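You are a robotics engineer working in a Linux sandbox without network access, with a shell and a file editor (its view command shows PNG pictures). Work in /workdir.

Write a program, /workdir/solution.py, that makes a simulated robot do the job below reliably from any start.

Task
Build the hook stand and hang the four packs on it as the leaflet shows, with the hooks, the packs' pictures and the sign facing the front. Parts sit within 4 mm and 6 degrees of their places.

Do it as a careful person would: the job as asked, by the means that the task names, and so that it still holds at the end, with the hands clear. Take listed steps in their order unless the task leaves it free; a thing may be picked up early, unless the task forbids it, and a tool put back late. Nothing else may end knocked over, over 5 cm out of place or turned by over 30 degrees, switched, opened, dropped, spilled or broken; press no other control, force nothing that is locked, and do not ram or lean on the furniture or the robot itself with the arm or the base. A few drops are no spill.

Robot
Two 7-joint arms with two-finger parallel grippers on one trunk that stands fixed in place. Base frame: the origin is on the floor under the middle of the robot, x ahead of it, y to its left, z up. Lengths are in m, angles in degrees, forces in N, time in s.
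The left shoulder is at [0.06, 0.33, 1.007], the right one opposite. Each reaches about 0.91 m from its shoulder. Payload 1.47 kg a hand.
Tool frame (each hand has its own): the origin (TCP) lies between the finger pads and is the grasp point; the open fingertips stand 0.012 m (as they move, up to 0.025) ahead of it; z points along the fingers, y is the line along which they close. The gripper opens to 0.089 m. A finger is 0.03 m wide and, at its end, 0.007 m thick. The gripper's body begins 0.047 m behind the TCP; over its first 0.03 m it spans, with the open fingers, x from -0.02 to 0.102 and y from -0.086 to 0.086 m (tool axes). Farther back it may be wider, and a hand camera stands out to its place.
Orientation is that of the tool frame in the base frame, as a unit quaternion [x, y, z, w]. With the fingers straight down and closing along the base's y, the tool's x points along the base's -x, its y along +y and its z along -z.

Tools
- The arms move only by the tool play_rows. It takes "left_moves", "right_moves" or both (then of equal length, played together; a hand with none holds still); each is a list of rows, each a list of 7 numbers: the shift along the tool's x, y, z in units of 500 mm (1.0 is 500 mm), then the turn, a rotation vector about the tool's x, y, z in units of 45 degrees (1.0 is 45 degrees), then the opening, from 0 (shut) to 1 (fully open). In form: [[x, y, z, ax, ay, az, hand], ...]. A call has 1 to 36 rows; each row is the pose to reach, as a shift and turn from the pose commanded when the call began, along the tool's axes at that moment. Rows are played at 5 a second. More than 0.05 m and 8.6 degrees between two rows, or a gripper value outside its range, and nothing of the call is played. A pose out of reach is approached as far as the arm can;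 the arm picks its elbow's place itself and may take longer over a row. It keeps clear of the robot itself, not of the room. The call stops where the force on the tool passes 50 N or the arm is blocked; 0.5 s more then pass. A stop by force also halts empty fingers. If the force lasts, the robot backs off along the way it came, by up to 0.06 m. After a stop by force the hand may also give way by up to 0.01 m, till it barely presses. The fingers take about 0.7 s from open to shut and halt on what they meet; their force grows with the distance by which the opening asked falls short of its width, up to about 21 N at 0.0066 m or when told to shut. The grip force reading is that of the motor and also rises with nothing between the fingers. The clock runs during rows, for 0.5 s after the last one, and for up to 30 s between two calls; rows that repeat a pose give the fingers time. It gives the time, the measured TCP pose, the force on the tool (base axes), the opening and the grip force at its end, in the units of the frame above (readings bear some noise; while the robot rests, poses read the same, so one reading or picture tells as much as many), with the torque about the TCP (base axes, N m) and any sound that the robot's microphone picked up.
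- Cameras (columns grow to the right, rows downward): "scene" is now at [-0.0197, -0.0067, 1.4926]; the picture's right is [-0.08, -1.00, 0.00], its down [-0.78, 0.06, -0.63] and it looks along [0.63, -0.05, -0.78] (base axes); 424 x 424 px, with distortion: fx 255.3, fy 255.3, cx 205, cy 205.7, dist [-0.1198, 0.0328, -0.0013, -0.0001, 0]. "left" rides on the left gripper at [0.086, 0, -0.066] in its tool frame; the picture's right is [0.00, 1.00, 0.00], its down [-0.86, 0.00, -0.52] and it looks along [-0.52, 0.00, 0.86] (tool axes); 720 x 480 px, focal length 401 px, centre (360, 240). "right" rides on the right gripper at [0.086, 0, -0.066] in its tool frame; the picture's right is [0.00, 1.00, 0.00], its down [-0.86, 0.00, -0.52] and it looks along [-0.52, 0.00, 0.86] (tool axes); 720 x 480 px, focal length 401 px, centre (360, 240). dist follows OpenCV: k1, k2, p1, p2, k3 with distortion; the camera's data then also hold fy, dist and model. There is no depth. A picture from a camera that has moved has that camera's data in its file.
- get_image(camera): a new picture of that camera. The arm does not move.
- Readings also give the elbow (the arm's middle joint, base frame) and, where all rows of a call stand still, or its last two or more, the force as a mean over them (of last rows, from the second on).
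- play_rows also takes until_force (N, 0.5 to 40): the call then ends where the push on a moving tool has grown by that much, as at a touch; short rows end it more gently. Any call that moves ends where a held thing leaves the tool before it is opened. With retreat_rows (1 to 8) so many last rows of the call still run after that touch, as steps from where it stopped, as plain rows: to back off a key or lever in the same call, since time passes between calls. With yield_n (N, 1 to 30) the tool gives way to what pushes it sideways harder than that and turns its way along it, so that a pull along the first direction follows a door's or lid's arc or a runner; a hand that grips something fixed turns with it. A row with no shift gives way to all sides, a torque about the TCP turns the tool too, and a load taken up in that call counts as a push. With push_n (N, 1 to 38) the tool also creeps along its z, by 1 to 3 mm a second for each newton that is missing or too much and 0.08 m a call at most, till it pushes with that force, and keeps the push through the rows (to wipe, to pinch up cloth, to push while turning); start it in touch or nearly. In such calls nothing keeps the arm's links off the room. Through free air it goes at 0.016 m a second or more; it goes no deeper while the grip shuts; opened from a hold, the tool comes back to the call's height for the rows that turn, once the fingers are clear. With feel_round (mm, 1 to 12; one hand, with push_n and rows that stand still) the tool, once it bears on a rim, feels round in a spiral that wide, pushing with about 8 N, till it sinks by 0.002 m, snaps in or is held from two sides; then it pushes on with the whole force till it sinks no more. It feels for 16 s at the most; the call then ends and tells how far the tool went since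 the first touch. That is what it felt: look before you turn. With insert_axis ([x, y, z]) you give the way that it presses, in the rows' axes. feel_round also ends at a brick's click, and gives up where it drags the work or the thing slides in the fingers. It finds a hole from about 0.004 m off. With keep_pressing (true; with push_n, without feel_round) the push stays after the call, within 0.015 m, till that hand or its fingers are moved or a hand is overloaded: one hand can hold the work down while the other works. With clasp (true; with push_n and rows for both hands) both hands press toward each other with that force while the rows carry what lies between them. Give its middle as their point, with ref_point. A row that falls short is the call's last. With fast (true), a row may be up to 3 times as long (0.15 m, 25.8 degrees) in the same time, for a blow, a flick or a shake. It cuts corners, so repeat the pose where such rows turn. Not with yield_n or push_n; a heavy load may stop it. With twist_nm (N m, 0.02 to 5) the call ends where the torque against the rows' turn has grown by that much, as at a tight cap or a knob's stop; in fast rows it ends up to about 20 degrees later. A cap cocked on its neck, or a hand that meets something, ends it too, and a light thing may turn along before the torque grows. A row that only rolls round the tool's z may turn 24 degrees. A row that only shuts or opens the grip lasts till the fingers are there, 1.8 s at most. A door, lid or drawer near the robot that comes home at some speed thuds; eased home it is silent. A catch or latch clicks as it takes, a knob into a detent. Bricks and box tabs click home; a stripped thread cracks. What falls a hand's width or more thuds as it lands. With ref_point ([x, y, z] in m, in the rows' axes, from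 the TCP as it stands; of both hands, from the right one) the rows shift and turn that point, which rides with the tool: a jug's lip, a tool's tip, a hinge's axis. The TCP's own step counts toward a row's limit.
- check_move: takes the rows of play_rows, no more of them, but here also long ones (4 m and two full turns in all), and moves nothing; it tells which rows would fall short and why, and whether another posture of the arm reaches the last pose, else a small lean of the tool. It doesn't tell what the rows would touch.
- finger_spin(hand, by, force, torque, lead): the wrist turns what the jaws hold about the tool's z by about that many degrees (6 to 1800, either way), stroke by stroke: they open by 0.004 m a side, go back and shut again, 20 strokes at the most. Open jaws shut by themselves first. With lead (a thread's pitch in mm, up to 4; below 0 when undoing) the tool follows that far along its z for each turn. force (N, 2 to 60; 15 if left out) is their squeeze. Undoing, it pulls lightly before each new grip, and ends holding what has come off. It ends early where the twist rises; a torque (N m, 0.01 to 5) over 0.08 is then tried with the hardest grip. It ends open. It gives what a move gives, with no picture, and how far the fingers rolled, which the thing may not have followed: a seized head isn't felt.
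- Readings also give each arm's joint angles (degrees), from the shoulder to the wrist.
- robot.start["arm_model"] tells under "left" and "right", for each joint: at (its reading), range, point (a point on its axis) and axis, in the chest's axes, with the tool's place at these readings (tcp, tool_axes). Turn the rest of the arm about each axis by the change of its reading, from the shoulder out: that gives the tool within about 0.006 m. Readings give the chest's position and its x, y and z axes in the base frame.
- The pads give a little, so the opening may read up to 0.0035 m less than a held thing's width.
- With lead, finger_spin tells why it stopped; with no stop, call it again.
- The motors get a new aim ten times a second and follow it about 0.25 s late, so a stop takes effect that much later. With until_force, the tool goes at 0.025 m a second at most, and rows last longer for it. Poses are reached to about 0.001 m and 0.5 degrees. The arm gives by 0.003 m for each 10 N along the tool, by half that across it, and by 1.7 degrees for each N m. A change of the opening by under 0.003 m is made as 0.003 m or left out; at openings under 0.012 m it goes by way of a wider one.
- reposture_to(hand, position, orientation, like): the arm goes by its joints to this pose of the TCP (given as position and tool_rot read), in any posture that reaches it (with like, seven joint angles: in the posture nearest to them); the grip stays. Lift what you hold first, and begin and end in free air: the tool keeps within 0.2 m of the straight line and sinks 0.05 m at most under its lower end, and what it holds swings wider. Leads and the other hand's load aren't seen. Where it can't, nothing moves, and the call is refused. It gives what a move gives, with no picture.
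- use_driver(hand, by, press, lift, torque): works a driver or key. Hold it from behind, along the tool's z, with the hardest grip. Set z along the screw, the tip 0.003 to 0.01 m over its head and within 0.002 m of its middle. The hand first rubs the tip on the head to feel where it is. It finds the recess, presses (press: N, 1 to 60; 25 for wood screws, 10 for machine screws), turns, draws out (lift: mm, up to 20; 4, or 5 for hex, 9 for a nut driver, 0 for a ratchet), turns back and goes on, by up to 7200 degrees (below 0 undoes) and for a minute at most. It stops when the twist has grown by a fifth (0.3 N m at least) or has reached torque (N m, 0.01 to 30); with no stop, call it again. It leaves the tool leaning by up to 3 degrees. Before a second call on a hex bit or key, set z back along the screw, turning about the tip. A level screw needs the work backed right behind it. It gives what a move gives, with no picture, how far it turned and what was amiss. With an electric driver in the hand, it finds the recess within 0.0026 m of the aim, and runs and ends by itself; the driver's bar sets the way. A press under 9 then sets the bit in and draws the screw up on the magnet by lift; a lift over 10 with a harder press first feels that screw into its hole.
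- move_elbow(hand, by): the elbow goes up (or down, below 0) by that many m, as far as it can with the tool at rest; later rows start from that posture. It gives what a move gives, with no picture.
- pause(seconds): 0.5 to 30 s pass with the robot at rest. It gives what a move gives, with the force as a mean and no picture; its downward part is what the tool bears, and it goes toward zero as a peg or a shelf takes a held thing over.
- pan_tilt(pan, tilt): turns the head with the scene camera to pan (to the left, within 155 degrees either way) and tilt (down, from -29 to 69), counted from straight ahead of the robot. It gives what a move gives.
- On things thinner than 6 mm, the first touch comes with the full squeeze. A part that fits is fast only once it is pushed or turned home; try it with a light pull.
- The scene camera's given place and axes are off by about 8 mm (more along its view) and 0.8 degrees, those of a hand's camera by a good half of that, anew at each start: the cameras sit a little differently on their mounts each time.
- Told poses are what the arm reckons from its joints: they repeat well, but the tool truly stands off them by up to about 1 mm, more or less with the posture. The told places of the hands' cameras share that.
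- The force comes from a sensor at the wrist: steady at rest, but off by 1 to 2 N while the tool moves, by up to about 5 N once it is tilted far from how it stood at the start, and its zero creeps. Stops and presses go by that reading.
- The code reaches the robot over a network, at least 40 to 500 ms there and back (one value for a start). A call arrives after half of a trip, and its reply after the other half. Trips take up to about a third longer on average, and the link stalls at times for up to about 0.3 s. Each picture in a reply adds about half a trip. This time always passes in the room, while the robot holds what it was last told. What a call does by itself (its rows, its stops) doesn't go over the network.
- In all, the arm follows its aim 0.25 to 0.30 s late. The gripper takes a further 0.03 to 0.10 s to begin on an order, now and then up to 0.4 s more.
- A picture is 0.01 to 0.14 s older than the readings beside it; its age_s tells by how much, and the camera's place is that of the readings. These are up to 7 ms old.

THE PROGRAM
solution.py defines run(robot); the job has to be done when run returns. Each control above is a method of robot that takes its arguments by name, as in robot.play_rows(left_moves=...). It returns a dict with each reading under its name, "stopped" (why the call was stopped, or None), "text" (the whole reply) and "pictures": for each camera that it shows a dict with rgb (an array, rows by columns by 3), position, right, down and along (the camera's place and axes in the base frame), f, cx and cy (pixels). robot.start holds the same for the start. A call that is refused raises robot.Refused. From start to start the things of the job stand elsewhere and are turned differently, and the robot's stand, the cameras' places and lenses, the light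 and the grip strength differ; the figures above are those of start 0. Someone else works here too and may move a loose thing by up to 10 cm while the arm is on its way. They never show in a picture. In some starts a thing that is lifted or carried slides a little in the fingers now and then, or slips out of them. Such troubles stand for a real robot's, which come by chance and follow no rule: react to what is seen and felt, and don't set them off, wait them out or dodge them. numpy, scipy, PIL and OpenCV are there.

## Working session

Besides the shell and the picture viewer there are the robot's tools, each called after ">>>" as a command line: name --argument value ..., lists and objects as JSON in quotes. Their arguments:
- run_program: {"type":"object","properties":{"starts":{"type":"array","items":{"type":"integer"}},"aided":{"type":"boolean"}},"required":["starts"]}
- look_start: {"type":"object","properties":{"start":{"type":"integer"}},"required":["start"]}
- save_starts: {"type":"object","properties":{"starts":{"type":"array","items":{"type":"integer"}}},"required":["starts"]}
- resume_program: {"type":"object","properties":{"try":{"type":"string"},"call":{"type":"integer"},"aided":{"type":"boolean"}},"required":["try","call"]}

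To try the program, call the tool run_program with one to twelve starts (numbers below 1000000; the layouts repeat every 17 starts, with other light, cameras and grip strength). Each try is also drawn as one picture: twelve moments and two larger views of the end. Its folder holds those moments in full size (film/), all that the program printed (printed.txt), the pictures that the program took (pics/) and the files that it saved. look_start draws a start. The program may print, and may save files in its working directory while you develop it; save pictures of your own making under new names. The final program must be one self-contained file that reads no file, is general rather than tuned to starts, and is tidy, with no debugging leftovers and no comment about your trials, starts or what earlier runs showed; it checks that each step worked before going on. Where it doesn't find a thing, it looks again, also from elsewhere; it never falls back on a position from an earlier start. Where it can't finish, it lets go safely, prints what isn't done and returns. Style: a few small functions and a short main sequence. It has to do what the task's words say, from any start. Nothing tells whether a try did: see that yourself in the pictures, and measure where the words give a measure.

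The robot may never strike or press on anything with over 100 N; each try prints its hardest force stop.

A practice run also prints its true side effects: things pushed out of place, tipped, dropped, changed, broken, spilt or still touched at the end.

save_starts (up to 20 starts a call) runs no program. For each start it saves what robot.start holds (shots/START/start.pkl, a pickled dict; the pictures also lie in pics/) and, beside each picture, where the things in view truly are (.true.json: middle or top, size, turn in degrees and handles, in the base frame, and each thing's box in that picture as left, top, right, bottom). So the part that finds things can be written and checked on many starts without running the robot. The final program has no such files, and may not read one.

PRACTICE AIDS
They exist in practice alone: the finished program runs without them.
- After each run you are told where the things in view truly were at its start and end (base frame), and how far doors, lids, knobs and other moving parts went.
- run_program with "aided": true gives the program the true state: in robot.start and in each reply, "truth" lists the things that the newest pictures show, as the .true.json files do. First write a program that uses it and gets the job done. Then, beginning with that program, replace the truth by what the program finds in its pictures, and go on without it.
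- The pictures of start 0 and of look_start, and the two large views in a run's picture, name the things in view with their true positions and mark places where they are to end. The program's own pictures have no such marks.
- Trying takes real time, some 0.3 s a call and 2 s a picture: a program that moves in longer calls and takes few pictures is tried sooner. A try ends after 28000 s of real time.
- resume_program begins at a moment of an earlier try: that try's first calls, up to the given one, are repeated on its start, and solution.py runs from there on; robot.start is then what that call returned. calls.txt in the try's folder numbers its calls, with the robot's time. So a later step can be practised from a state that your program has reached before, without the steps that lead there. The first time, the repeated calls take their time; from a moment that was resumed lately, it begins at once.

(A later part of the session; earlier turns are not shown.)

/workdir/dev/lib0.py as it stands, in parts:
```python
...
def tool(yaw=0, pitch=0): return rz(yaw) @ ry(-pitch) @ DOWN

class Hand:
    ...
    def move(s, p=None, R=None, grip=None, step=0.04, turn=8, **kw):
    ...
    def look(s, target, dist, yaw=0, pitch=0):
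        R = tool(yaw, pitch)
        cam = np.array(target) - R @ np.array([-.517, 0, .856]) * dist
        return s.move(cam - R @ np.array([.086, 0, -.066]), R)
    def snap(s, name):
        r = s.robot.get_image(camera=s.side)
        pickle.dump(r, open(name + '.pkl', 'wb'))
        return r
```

>>> run_program --starts '[0]' --aided true

```text
start 0: the program ran to its end; ended at 10 s after 7 calls; force stops 0; side effects: none; picture: runs/003_start0/film.png
truly, at the start (base frame, m): stand base middle [0.814, -0.133, 0.765], turned 122.0 degrees; stand post middle [0.625, 0.32, 0.853], turned -61.0 degrees; stand post middle [0.668, 0.241, 0.853], turned -61.0 degrees; cross bar middle [0.615, -0.059, 0.753], turned 80.0 degrees; display hook middle [0.519, 0.294, 0.78], turned -61.0 degrees; display hook middle [0.542, 0.251, 0.78], turned -61.0 degrees; display hook middle [0.565, 0.209, 0.78], turned -61.0 degrees; display hook middle [0.588, 0.167, 0.78], turned -61.0 degrees; hair tie pack middle [0.586, -0.497, 0.788], turned -73.0 degrees; dental floss pack middle [0.639, -0.285, 0.788], turned 177.0 degrees; plaster pack middle [0.553, -0.254, 0.788], turned -78.0 degrees; lip balm pack middle [0.663, -0.476, 0.788], turned -167.0 degrees; offer sign middle [0.503, -0.126, 0.769], turned 89.0 degrees; parts board middle [0.594, 0.252, 0.765], turned -61.0 degrees
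truly, at the end (base frame, m): stand base middle [0.814, -0.133, 0.765], turned 122.0 degrees; stand post middle [0.625, 0.32, 0.853], turned -61.0 degrees; stand post middle [0.668, 0.241, 0.853], turned -61.0 degrees; cross bar middle [0.615, -0.059, 0.753], turned 80.0 degrees; display hook middle [0.519, 0.294, 0.78], turned -61.0 degrees; display hook middle [0.542, 0.251, 0.78], turned -61.0 degrees; display hook middle [0.565, 0.209, 0.78], turned -61.0 degrees; display hook middle [0.588, 0.167, 0.78], turned -61.0 degrees; dental floss pack middle [0.639, -0.285, 0.788], turned 177.0 degrees; plaster pack middle [0.553, -0.254, 0.788], turned -78.0 degrees; offer sign middle [0.503, -0.126, 0.769], turned 89.0 degrees; leaflet middle [1.029, -0.105, 1.013], turned -90.0 degrees; parts board middle [0.594, 0.252, 0.765], turned -61.0 degrees
None [82.2, 8.2, -60.8, 111.7, -24.3, 24.3, -137.2]
{'stopped': None, 'text': 'taken', 'taken': '', 'truth': [{'name': 'stand base', 'centre': [0.814, -0.133, 0.765], 'size': [0.31, 0.13, 0.05], 'yaw': 122.0, 'tilt': 0, 'foot_top_z': [0.74, 0.79]}, {'name': 'stand post', 'centre': [0.625, 0.32, 0.853], 'size': [0.016, 0.016, 0.202], 'yaw': -61.0, 'tilt': 0, 'foot_top_z': [0.752, 0.954]}, {'name': 'stand post', 'centre': [0.668, 0.241, 0.853], 'size': [0.016, 0.016, 0.202], 'yaw': -61.0, 'tilt': 0, 'foot_top_z': [0.752, 0.954]}, {'name': 'cross bar', 'centre': [0.615, -0.059, 0.753], 'size': [0.289, 0.019, 0.026], 'yaw': 80.0, 'tilt': 0, 'foot_top_z': [0.74, 0.766]}, {'name': 'display hook', 'centre': [0.519, 0.294, 0.78], 'size': [0.018, 0.076, 0.024], 'yaw': -61.0, 'tilt': 1, 'foot_top_z': [0.767, 0.793]}, {'name': 'display hook', 'centre': [0.542, 0.251, 0.78], 'size': [0.018, 0.076, 0.024], 'yaw': -61.0, 'tilt': 1, 'foot_top_z':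 [0.767, 0.793]}, {'name': 'display hook', 'centre': [0.565, 0.209, 0.78], 'size': [0.018, 0.076, 0.024], 'yaw': -61.0, 'tilt': 1, 'foot_top_z': [0.767, 0.793]}, {'name': 'display hook', 'centre': [0.588, 0.167, 0.78], 'size': [0.018, 0.076, 0.024], 'yaw': -61.0, 'tilt': 1, 'foot_top_z': [0.767, 0.793]}, {'name': 'hair tie pack', 'centre': [0.586, -0.497, 0.788], 'size': [0.04, 0.024, 0.097], 'yaw': -73.0, 'tilt': 0, 'foot_top_z': [0.74, 0.837]}, {'name': 'dental floss pack', 'centre': [0.639, -0.285, 0.788], 'size': [0.04, 0.024, 0.097], 'yaw': 177.0, 'tilt': 0, 'foot_top_z': [0.74, 0.837]}, {'name': 'plaster pack', 'centre': [0.553, -0.254, 0.788], 'size': [0.04, 0.024, 0.097], 'yaw': -78.0, 'tilt': 0, 'foot_top_z': [0.74, 0.837]}, {'name': 'lip balm pack', 'centre': [0.663, -0.476, 0.788], 'size': [0.04, 0.024, 0.097], 'yaw': -167.0, 'tilt': 0, 'foot_top_z': [0.74, 0.837]}, {'name': 'offer sign', 'centre': [0.503, -0.126, 0.769], 'size': [0.289, 0.019, 0.058], 'yaw': 89.0, 'tilt': 0, 'foot_top_z': [0.74, 0.798]}, {'name': 'leaflet', 'centre': [1.029, -0.105, 1.013], 'size': [0.42, 0.193, 0.265], 'yaw': -90.0, 'tilt': 0, 'foot_top_z': [0.88, 1.145]}, {'name': 'parts board', 'centre': [0.594, 0.252, 0.765], 'size': [0.2, 0.2, 0.05], 'yaw': -61.0, 'tilt': 0, 'foot_top_z': [0.74, 0.79]}], 'pictures': ['right']}
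right t 7.0 err [ 0.   0.1 -0.3] f [-0.2 -0.6  1.2] w 0.0888 None [36.5, 47.4, -32.5, 58.1, 10.3, 31.7, -162.7]
right t 9.1 err [-2.3 -0.9 -0.4] f [ 0.  -1.1  1.3] w 0.0888 None [23.4, 70.3, -28.0, 25.8, 5.7, 28.3, -155.9]
```

```bash
cd /workdir; ls -R runs/003_start0 | head -50; cat runs/003_start0/calls.txt; cut -c1-1500 runs/003_start0/printed.txt | sed -n '1p;3,4p'; python3 -c "
import cv2,pickle,numpy as np
ims=[pickle.load(open(f'runs/003_start0/leaf{i}.pkl','rb'))['pictures']['right']['rgb'][::-1,::-1,::-1] for i in (1,2,3)]
cv2.imwrite('tmp/a.png',np.vstack([np.hstack(ims[:2]),np.hstack([ims[2],ims[2]*0])]))
"
```

```text
runs/003_start0:
calls.txt
film
film.png
leaf1.pkl
leaf2.pkl
leaf3.pkl
pics
printed.txt
solution.py

runs/003_start0/film:
00_0s.png
01_0s.png
02_0s.png
03_7s.png
04_7s.png
05_7s.png
06_7s.png
07_7s.png
08_7s.png
09_10s.png
10_10s.png
11_10s.png

runs/003_start0/pics:
000_left.json
000_left.png
000_right.json
000_right.png
000_scene.json
000_scene.png
003_right.json
003_right.png
006_right.json
006_right.png
008_right.json
008_right.png
1 1.7 s play_rows
2 4.7 s play_rows
3 4.9 s get_image
4 7.0 s play_rows
5 7.3 s get_image
6 9.1 s play_rows
7 9.4 s get_image
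/workdir/runs/003_start0 ['Refused', 'start']
left t 1.7 err [0.  0.3 0. ] f [-0.3  0.1  0. ] w 0.0888 None [30.6, -30.5, -25.5, 123.5, -12.5, 84.6, -170.4]
{'stopped': None, 'text': "t: 1.7\nleft_position: [0.4, 0.3503, 1.08]\nleft_tool_rot: [0.0, 1.0, -0.001, 0.0]\nleft_wrist_force: [-0.3, 0.1, 0.0]\nleft_ft_torque: [-0.02, -0.04, 0.0]\nleft_grip_width: 0.0888\nleft_grasp_force: 0.0\nleft_joint angles: [30.6, -30.5, -25.5, 123.5, -12.5, 84.6, -170.4]\nleft_elbow: [-0.0208, 0.4039, 1.284]\nright_position: [0.4078, -0.2182, 1.054]\nright_tool_rot: [0.0, 1.0, 0.001, 0.001]\nright_wrist_force: [-0.2, 0.2, 0.1]\nright_ft_torque: [-0.04, -0.03, 0.0]\nright_grip_width: 0.0888\nright_grasp_force: 0.0\nright_joint angles: [78.2, -35.5, -45.5, 123.3, -24.6, 83.8, -138.7]\nright_elbow: [0.068, -0.4749, 1.2669]\nleft joints allow a turn about the tool's z of: [70.0, -360.0]\nchest position: [0.0001, -0.0001, 1.007]\nchest axes: [[1.0, 0.0001, 0.0], [-0.0001, 1.0, 0.0], [0.0, 0.0, 1.0]]\nhead pan, tilt: [-4.7, 51.1]", 't': 1.7, 'left_position': [0.4, 0.3503, 1.08], 'left_tool_rot': [0.0, 1.0, -0.001, 0.0], 'left_wrist_force': [-0.3, 0.1, 0.0], 'left_ft_torque': [-0.02, -0.04, 0.0], 'left_grip_width': 0.0888, 'left_grasp_force': 0.0, 'left_joint angles': [30.6, -30.5, -25.5, 123.5, -12.5, 84.6, -170.4], 'left_elbow': [-0.0208, 0.4039, 1.284], 'right_position': [0.4078, -0.2182, 1.054], 'right_tool_rot': [0.0, 1.0, 0.001, 0.001], 'right_wrist_force': [-0.2, 0.2, 0.1], 'right_ft_torque': [-0.04, -0.03, 0.0], 'right_grip_width': 0.0888, 'right_grasp_force': 0.0, 'right_joint angles': [78.2, -35.5, -45.5, 123.3, -24.6, 83.8, -138.7], 'right_elbo
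```

View /workdir/tmp/a.png

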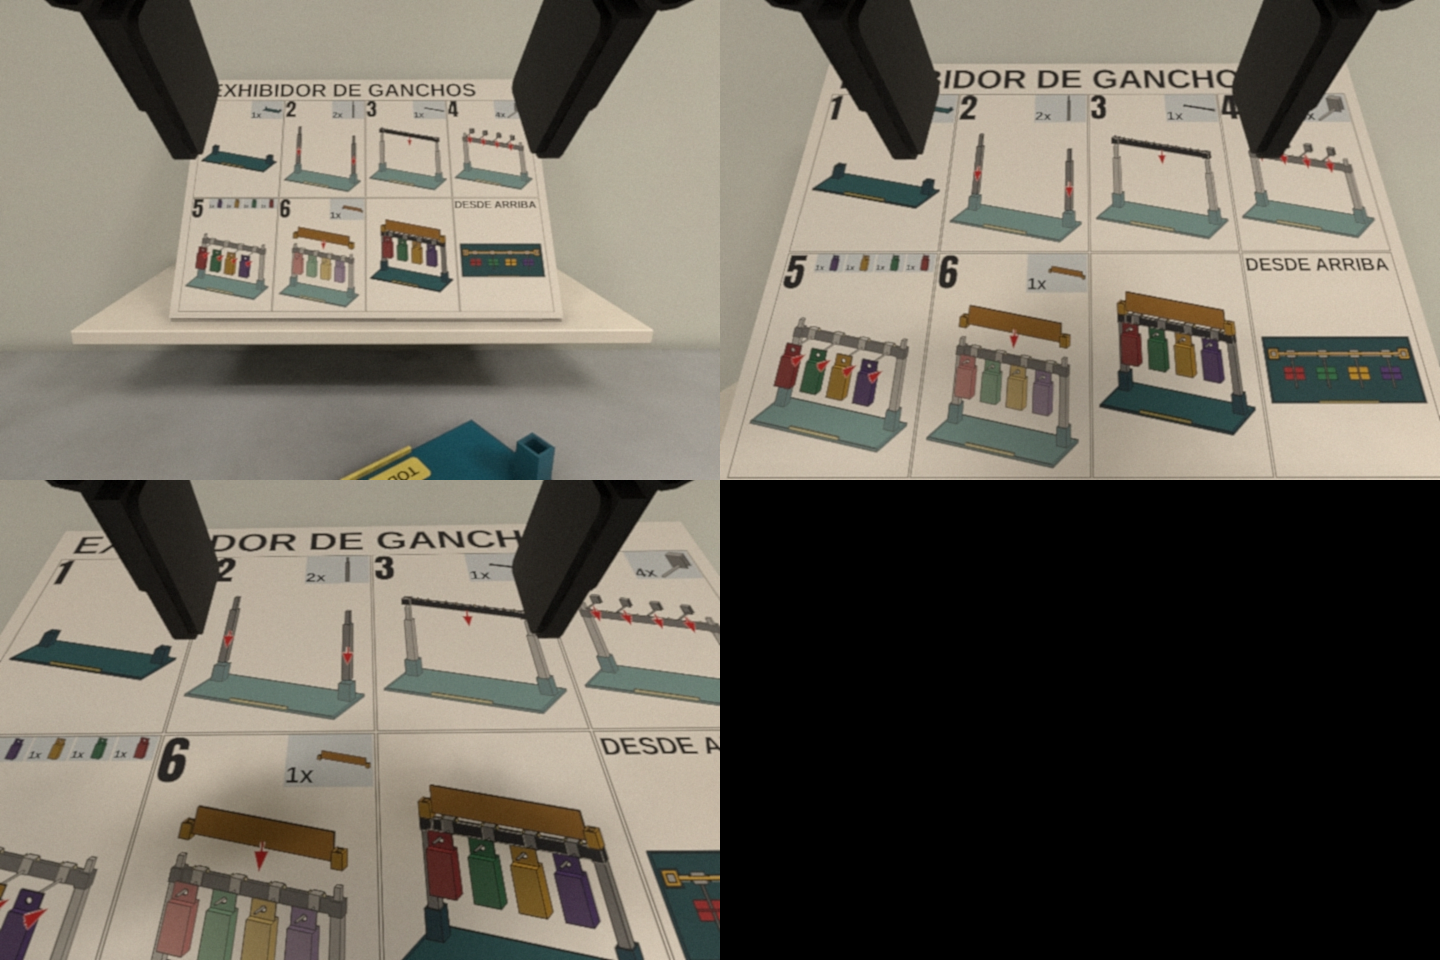

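```bash
cd /workdir; cat dev/lib0.py - > solution.py <<'EOF'
def run(robot):
    L, R = Hand(robot, 'left'), Hand(robot, 'right')
    R.move([0.7, -0.2, 1.08], tool(0, 20))
    R.look([0.985, -0.25, 0.95], 0.17, 0, 25); R.snap('leaf4')
    R.look([0.985, -0.13, 0.95], 0.17, 0, 25); R.snap('leaf5')
    R.move([0.7, -0.2, 1.08], tool(0, 0))
    R.look([0.814, -0.133, 0.76], 0.30, 32, -20); R.snap('base1')
    R.look([0.75, -0.02, 0.79], 0.16, 32, -20); R.snap('base2')
    R.look([0.75, -0.02, 0.77], 0.2, 32, 15); R.snap('base3')
    R.look([0.615, -0.059, 0.76], 0.25, -10, -20); R.snap('bar1')
    R.look([0.63, 0.04, 0.76], 0.16, -10, -20); R.snap('bar2')
    R.look([0.63, 0.04, 0.76], 0.18, -10, 10); R.snap('bar3')
    R.look([0.503, -0.02, 0.78], 0.16, 0, -25); R.snap('sign1')
    R.look([0.503, -0.02, 0.78], 0.18, 0, 20); R.snap('sign2')
    R.look([0.553, -0.254, 0.81], 0.19, 12, 25); R.snap('pack1')
    R.look([0.553, -0.254, 0.83], 0.17, 12, -25); R.snap('pack2')
    R.look([0.586, -0.497, 0.81], 0.19, 17, 30); R.snap('pack3')
    R.move([0.4, -0.3, 1.08], tool(0, 0))
    L.look([0.55, 0.23, 0.78], 0.25, 29, 20); L.snap('hook1')
    L.look([0.55, 0.23, 0.78], 0.16, 29, 20); L.snap('hook2')
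    L.look([0.55, 0.23, 0.78], 0.15, 29, 0); L.snap('hook3')
    L.move([0.45, 0.2, 1.05], tool(29, 0))
    L.look([0.646, 0.28, 0.88], 0.3, 29, 35); L.snap('post1')
    L.look([0.646, 0.28, 0.94], 0.17, 29, 20); L.snap('post2')
    L.move([0.45, 0.45, 1.1], tool(0, 0))
    R.move([0.55, -0.05, 1.05], tool(60, 0))
    print(robot.move_elbow(hand='right', by=-0.1)['text'])
    R.look([0.588, 0.167, 0.78], 0.25, 100, 20); R.snap('hook4')
    R.look([0.588, 0.167, 0.78], 0.16, 119, 25); R.snap('hook5')
EOF
cat > dev/mont.py <<'EOF'
import cv2,pickle,numpy as np,sys
d=sys.argv[1]
ims=[list(pickle.load(open(f'{d}/{n}.pkl','rb'))['pictures'].values())[0]['rgb'][::-1,::-1,::-1] for n in sys.argv[2:]]
if len(ims)==1: cv2.imwrite('tmp/a.png',cv2.resize(ims[0],None,fx=2,fy=2,interpolation=cv2.INTER_CUBIC)); sys.exit()
if len(ims)%2: ims.append(ims[0]*0)
cv2.imwrite('tmp/a.png',np.vstack([np.hstack(ims[i:i+2]) for i in range(0,len(ims),2)]))
EOF
```

```text
(no output)
```

>>> run_program --starts '[0]' --aided true

```text
start 0: the program ran to its end; ended at 62 s after 47 calls; force stops 0; side effects: none; picture: runs/004_start0/film.png
truly, at the start (base frame, m): stand base middle [0.814, -0.133, 0.765], turned 122.0 degrees; stand post middle [0.625, 0.32, 0.853], turned -61.0 degrees; stand post middle [0.668, 0.241, 0.853], turned -61.0 degrees; cross bar middle [0.615, -0.059, 0.753], turned 80.0 degrees; display hook middle [0.519, 0.294, 0.78], turned -61.0 degrees; display hook middle [0.542, 0.251, 0.78], turned -61.0 degrees; display hook middle [0.565, 0.209, 0.78], turned -61.0 degrees; display hook middle [0.588, 0.167, 0.78], turned -61.0 degrees; hair tie pack middle [0.586, -0.497, 0.788], turned -73.0 degrees; dental floss pack middle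 [0.639, -0.285, 0.788], turned 177.0 degrees; plaster pack middle [0.553, -0.254, 0.788], turned -78.0 degrees; lip balm pack middle [0.663, -0.476, 0.788], turned -167.0 degrees; offer sign middle [0.503, -0.126, 0.769], turned 89.0 degrees; parts board middle [0.594, 0.252, 0.765], turned -61.0 degrees
truly, at the end (base frame, m): stand base middle [0.814, -0.133, 0.765], turned 122.0 degrees; stand post middle [0.625, 0.32, 0.853], turned -61.0 degrees; stand post middle [0.668, 0.241, 0.853], turned -61.0 degrees; cross bar middle [0.615, -0.059, 0.753], turned 80.0 degrees; display hook middle [0.519, 0.294, 0.78], turned -61.0 degrees; display hook middle [0.542, 0.251, 0.78], turned -61.0 degrees; display hook middle [0.565, 0.209, 0.78], turned -61.0 degrees; display hook middle [0.588, 0.167, 0.78], turned -61.0 degrees; dental floss pack middle [0.639, -0.285, 0.788], turned 177.0 degrees; plaster pack middle [0.553, -0.254, 0.788], turned -78.0 degrees; lip balm pack middle [0.663, -0.476, 0.788], turned -167.0 degrees; offer sign middle [0.503, -0.126, 0.769], turned 89.0 degrees; parts board middle [0.594, 0.252, 0.765], turned -61.0 degrees
] w 0.0888 None [145.9, -67.4, -86.0, 124.7, -89.0, 81.0, -87.3]
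right t 31.7 err [0.1 0.8 0.1] f [-0.4 -0.2  0.7] w 0.0888 None [94.7, -80.1, -75.5, 144.0, -91.7, 73.9, -129.3]
right t 34.4 err [-0.6  0.8  0.6] f [-0.1  0.3 -0.1] w 0.0888 None [148.6, -69.4, -94.0, 69.9, -57.4, 115.5, -150.8]
right t 37.0 err [-0.7  0.4  1.6] f [-0.4 -0.5  0.3] w 0.0888 None [70.4, -95.3, -78.9, 131.1, -89.1, 71.9, -175.6]
right t 39.7 err [ 0.6  0.4 -1.4] f [ 0.1 -0.6  0. ] w 0.0888 None [89.9, -58.1, -48.3, 120.0, -40.9, 103.2, -131.5]
left t 41.6 err [ 0.1 -0.2 -0.9] f [ 0.1 -0.1 -0.3] w 0.0888 None [31.2, -8.5, -6.3, 141.3, -28.1, 38.4, -105.4]
left t 43.3 err [0.8 0.6 0.4] f [-0.2  0.1  0.1] w 0.0888 None [26.5, 6.5, -10.4, 135.3, -29.4, 27.3, -109.4]
left t 45.2 err [-1.6 -0.7 -0.2] f [-0.1  0.   0. ] w 0.0888 None [16.1, 16.0, -5.4, 118.8, 2.5, 45.3, -142.0]
left t 47.6 err [ 0.5 -0.2 -0.3] f [-0.1 -0.1 -0.2] w 0.0888 None [19.7, -13.3, -1.0, 117.3, -0.5, 75.9, -132.3]
left t 49.4 err [ 0.2 -0.1  0.4] f [ 0.1 -0.1  0.2] w 0.0888 None [14.3, -15.7, 11.5, 136.6, -37.3, 44.1, -100.6]
left t 51.3 err [-0.2 -0.4  0. ] f [ 0.2 -0.4  0.1] w 0.0888 None [10.0, 5.4, 0.6, 108.0, -15.5, 52.0, -132.9]
left t 54.0 err [-1.2 -1.2 -0.2] f [-0.1 -0.1  0.7] w 0.0888 None [55.2, -29.3, -54.7, 108.3, -23.6, 89.6, -175.5]
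right t 57.2 err [-1.6 -0.2 -0.2] f [-0.1  0.2  0.2] w 0.0888 None [160.8, -65.1, -72.6, 76.0, -68.0, 111.4, -175.1]
t: 58.7
left_position: [0.4491, 0.4489, 1.1001]
left_tool_rot: [-0.002, 1.0, 0.002, 0.0]
left_wrist_force: [-0.1, 0.2, -0.1]
left_ft_torque: [-0.03, -0.03, 0.0]
left_grip_width: 0.0888
left_grasp_force: 0.0
left_joint angles: [55.1, -29.0, -54.6, 108.2, -23.5, 89.6, -175.5]
left_elbow: [0.029, 0.449, 1.2781]
right_position: [0.5488, -0.0506, 1.0506]
right_tool_rot: [-0.5, 0.866, 0.004, 0.0]
right_wrist_force: [-0.2, 0.3, 0.1]
right_ft_torque: [-0.04, -0.05, 0.0]
right_grip_width: 0.0888
right_grasp_force: 0.0
right_joint angles: [173.2, -85.4, -45.7, 75.2, -97.4, 133.7, -172.4]
right_elbow: [0.3522, -0.3269, 1.067]
right hand out of reach, approached as far as the arm can: row 1
chest position: [0.0001, -0.0001, 1.007]
chest axes: [[1.0, 0.0, 0.0], [0.0, 1.0, 0.0], [0.0, 0.0, 1.0]]
head pan, tilt: [-4.7, 51.1]
right t 59.7 err [ -50.1 -117.   133.7] f [-0.4  0.   0.1] w 0.0888 None [169.4, -82.1, -53.8, 75.7, -90.0, 125.5, -175.3]
right t 61.8 err [ -47.4 -182.3  192.3] f [-0.1  0.1  0.2] w 0.0888 None [169.6, -82.1, -53.8, 75.6, -90.0, 125.5, -175.2]
```

```bash
cd /workdir; python3 dev/mont.py runs/004_start0 leaf4 leaf5 base1 base2 base3 bar1; cp tmp/a.png tmp/b.png;  python3 dev/mont.py runs/004_start0 bar2 bar3 sign1 sign2 pack1 pack2; cp tmp/a.png tmp/c.png; python3 dev/mont.py runs/004_start0 pack3 hook1 hook2 hook3 post1 post2; head -20 runs/004_start0/printed.txt
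```

```text
right t 3.1 err [ 0.5 -0.7 -0.6] f [ 0.  -0.2  0.8] w 0.0888 None [149.7, -32.2, -117.9, 77.5, -38.6, 69.3, -148.5]
right t 5.7 err [-136.2   27.7   32.3] f [ 0.1 -0.3  0.9] w 0.0888 None [176.4, -62.1, -114.9, 25.8, -63.9, 84.1, -160.1]
right t 7.9 err [-135.5  -92.1   30.9] f [-0.1 -0.1  0.6] w 0.0888 None [176.4, -62.4, -114.6, 25.6, -64.1, 84.0, -160.2]
right t 10.6 err [ 64.9 -15.3 -18.9] f [ 0.  -0.3  0.6] w 0.0888 None [172.6, -60.0, -104.8, 31.1, -67.3, 95.7, -156.7]
right t 11.7 err [-49.7 -80.7  97.3] f [-0.3  0.7  0.4] w 0.0888 None [175.5, -60.8, -105.8, 26.8, -67.7, 97.0, -158.3]
right t 13.0 err [  -9.1 -204.5  199.5] f [-0.1 -0.3  1.2] w 0.0888 None [175.6, -61.0, -105.7, 27.3, -67.8, 97.0, -158.4]
right t 16.4 err [-1.3  0.1  1.1] f [ 0.  -0.3  0.5] w 0.0888 None [163.2, -71.3, -102.3, 71.6, -73.7, 70.6, -159.0]
right t 19.6 err [ 25.3   3.5 -13.5] f [ 0.   0.3 -0.2] w 0.0888 None [175.0, -76.2, -89.0, 48.4, -71.2, 105.1, -135.6]
right t 20.9 err [ -7.6 -91.6  72.5] f [ 0.   0.1 -0.2] w 0.0888 None [174.7, -76.3, -89.0, 49.0, -71.2, 104.9, -135.2]
right t 23.6 err [ 0.8 -0.3  0.6] f [ 0.  -0.1  0.3] w 0.0888 None [172.9, -73.7, -97.2, 77.3, -82.0, 84.9, -100.7]
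right t 25.8 err [-0.6  0.5  0.5] f [ 0.2  0.7 -0.4] w 0.0888 None [169.5, -80.1, -91.6, 67.4, -58.9, 105.2, -119.6]
right t 28.4 err [ 0.2 -0.3 -0.8] f [-0.1 -0.4  0.5] w 0.0888 None [145.9, -67.4, -86.0, 124.7, -89.0, 81.0, -87.3]
right t 31.7 err [0.1 0.8 0.1] f [-0.4 -0.2  0.7] w 0.0888 None [94.7, -80.1, -75.5, 144.0, -91.7, 73.9, -129.3]
right t 34.4 err [-0.6  0.8  0.6] f [-0.1  0.3 -0.1] w 0.0888 None [148.6, -69.4, -94.0, 69.9, -57.4, 115.5, -150.8]
right t 37.0 err [-0.7  0.4  1.6] f [-0.4 -0.5  0.3] w 0.0888 None [70.4, -95.3, -78.9, 131.1, -89.1, 71.9, -175.6]
right t 39.7 err [ 0.6  0.4 -1.4] f [ 0.1 -0.6  0. ] w 0.0888 None [89.9, -58.1, -48.3, 120.0, -40.9, 103.2, -131.5]
left t 41.6 err [ 0.1 -0.2 -0.9] f [ 0.1 -0.1 -0.3] w 0.0888 None [31.2, -8.5, -6.3, 141.3, -28.1, 38.4, -105.4]
left t 43.3 err [0.8 0.6 0.4] f [-0.2  0.1  0.1] w 0.0888 None [26.5, 6.5, -10.4, 135.3, -29.4, 27.3, -109.4]
left t 45.2 err [-1.6 -0.7 -0.2] f [-0.1  0.   0. ] w 0.0888 None [16.1, 16.0, -5.4, 118.8, 2.5, 45.3, -142.0]
left t 47.6 err [ 0.5 -0.2 -0.3] f [-0.1 -0.1 -0.2] w 0.0888 None [19.7, -13.3, -1.0, 117.3, -0.5, 75.9, -132.3]
```

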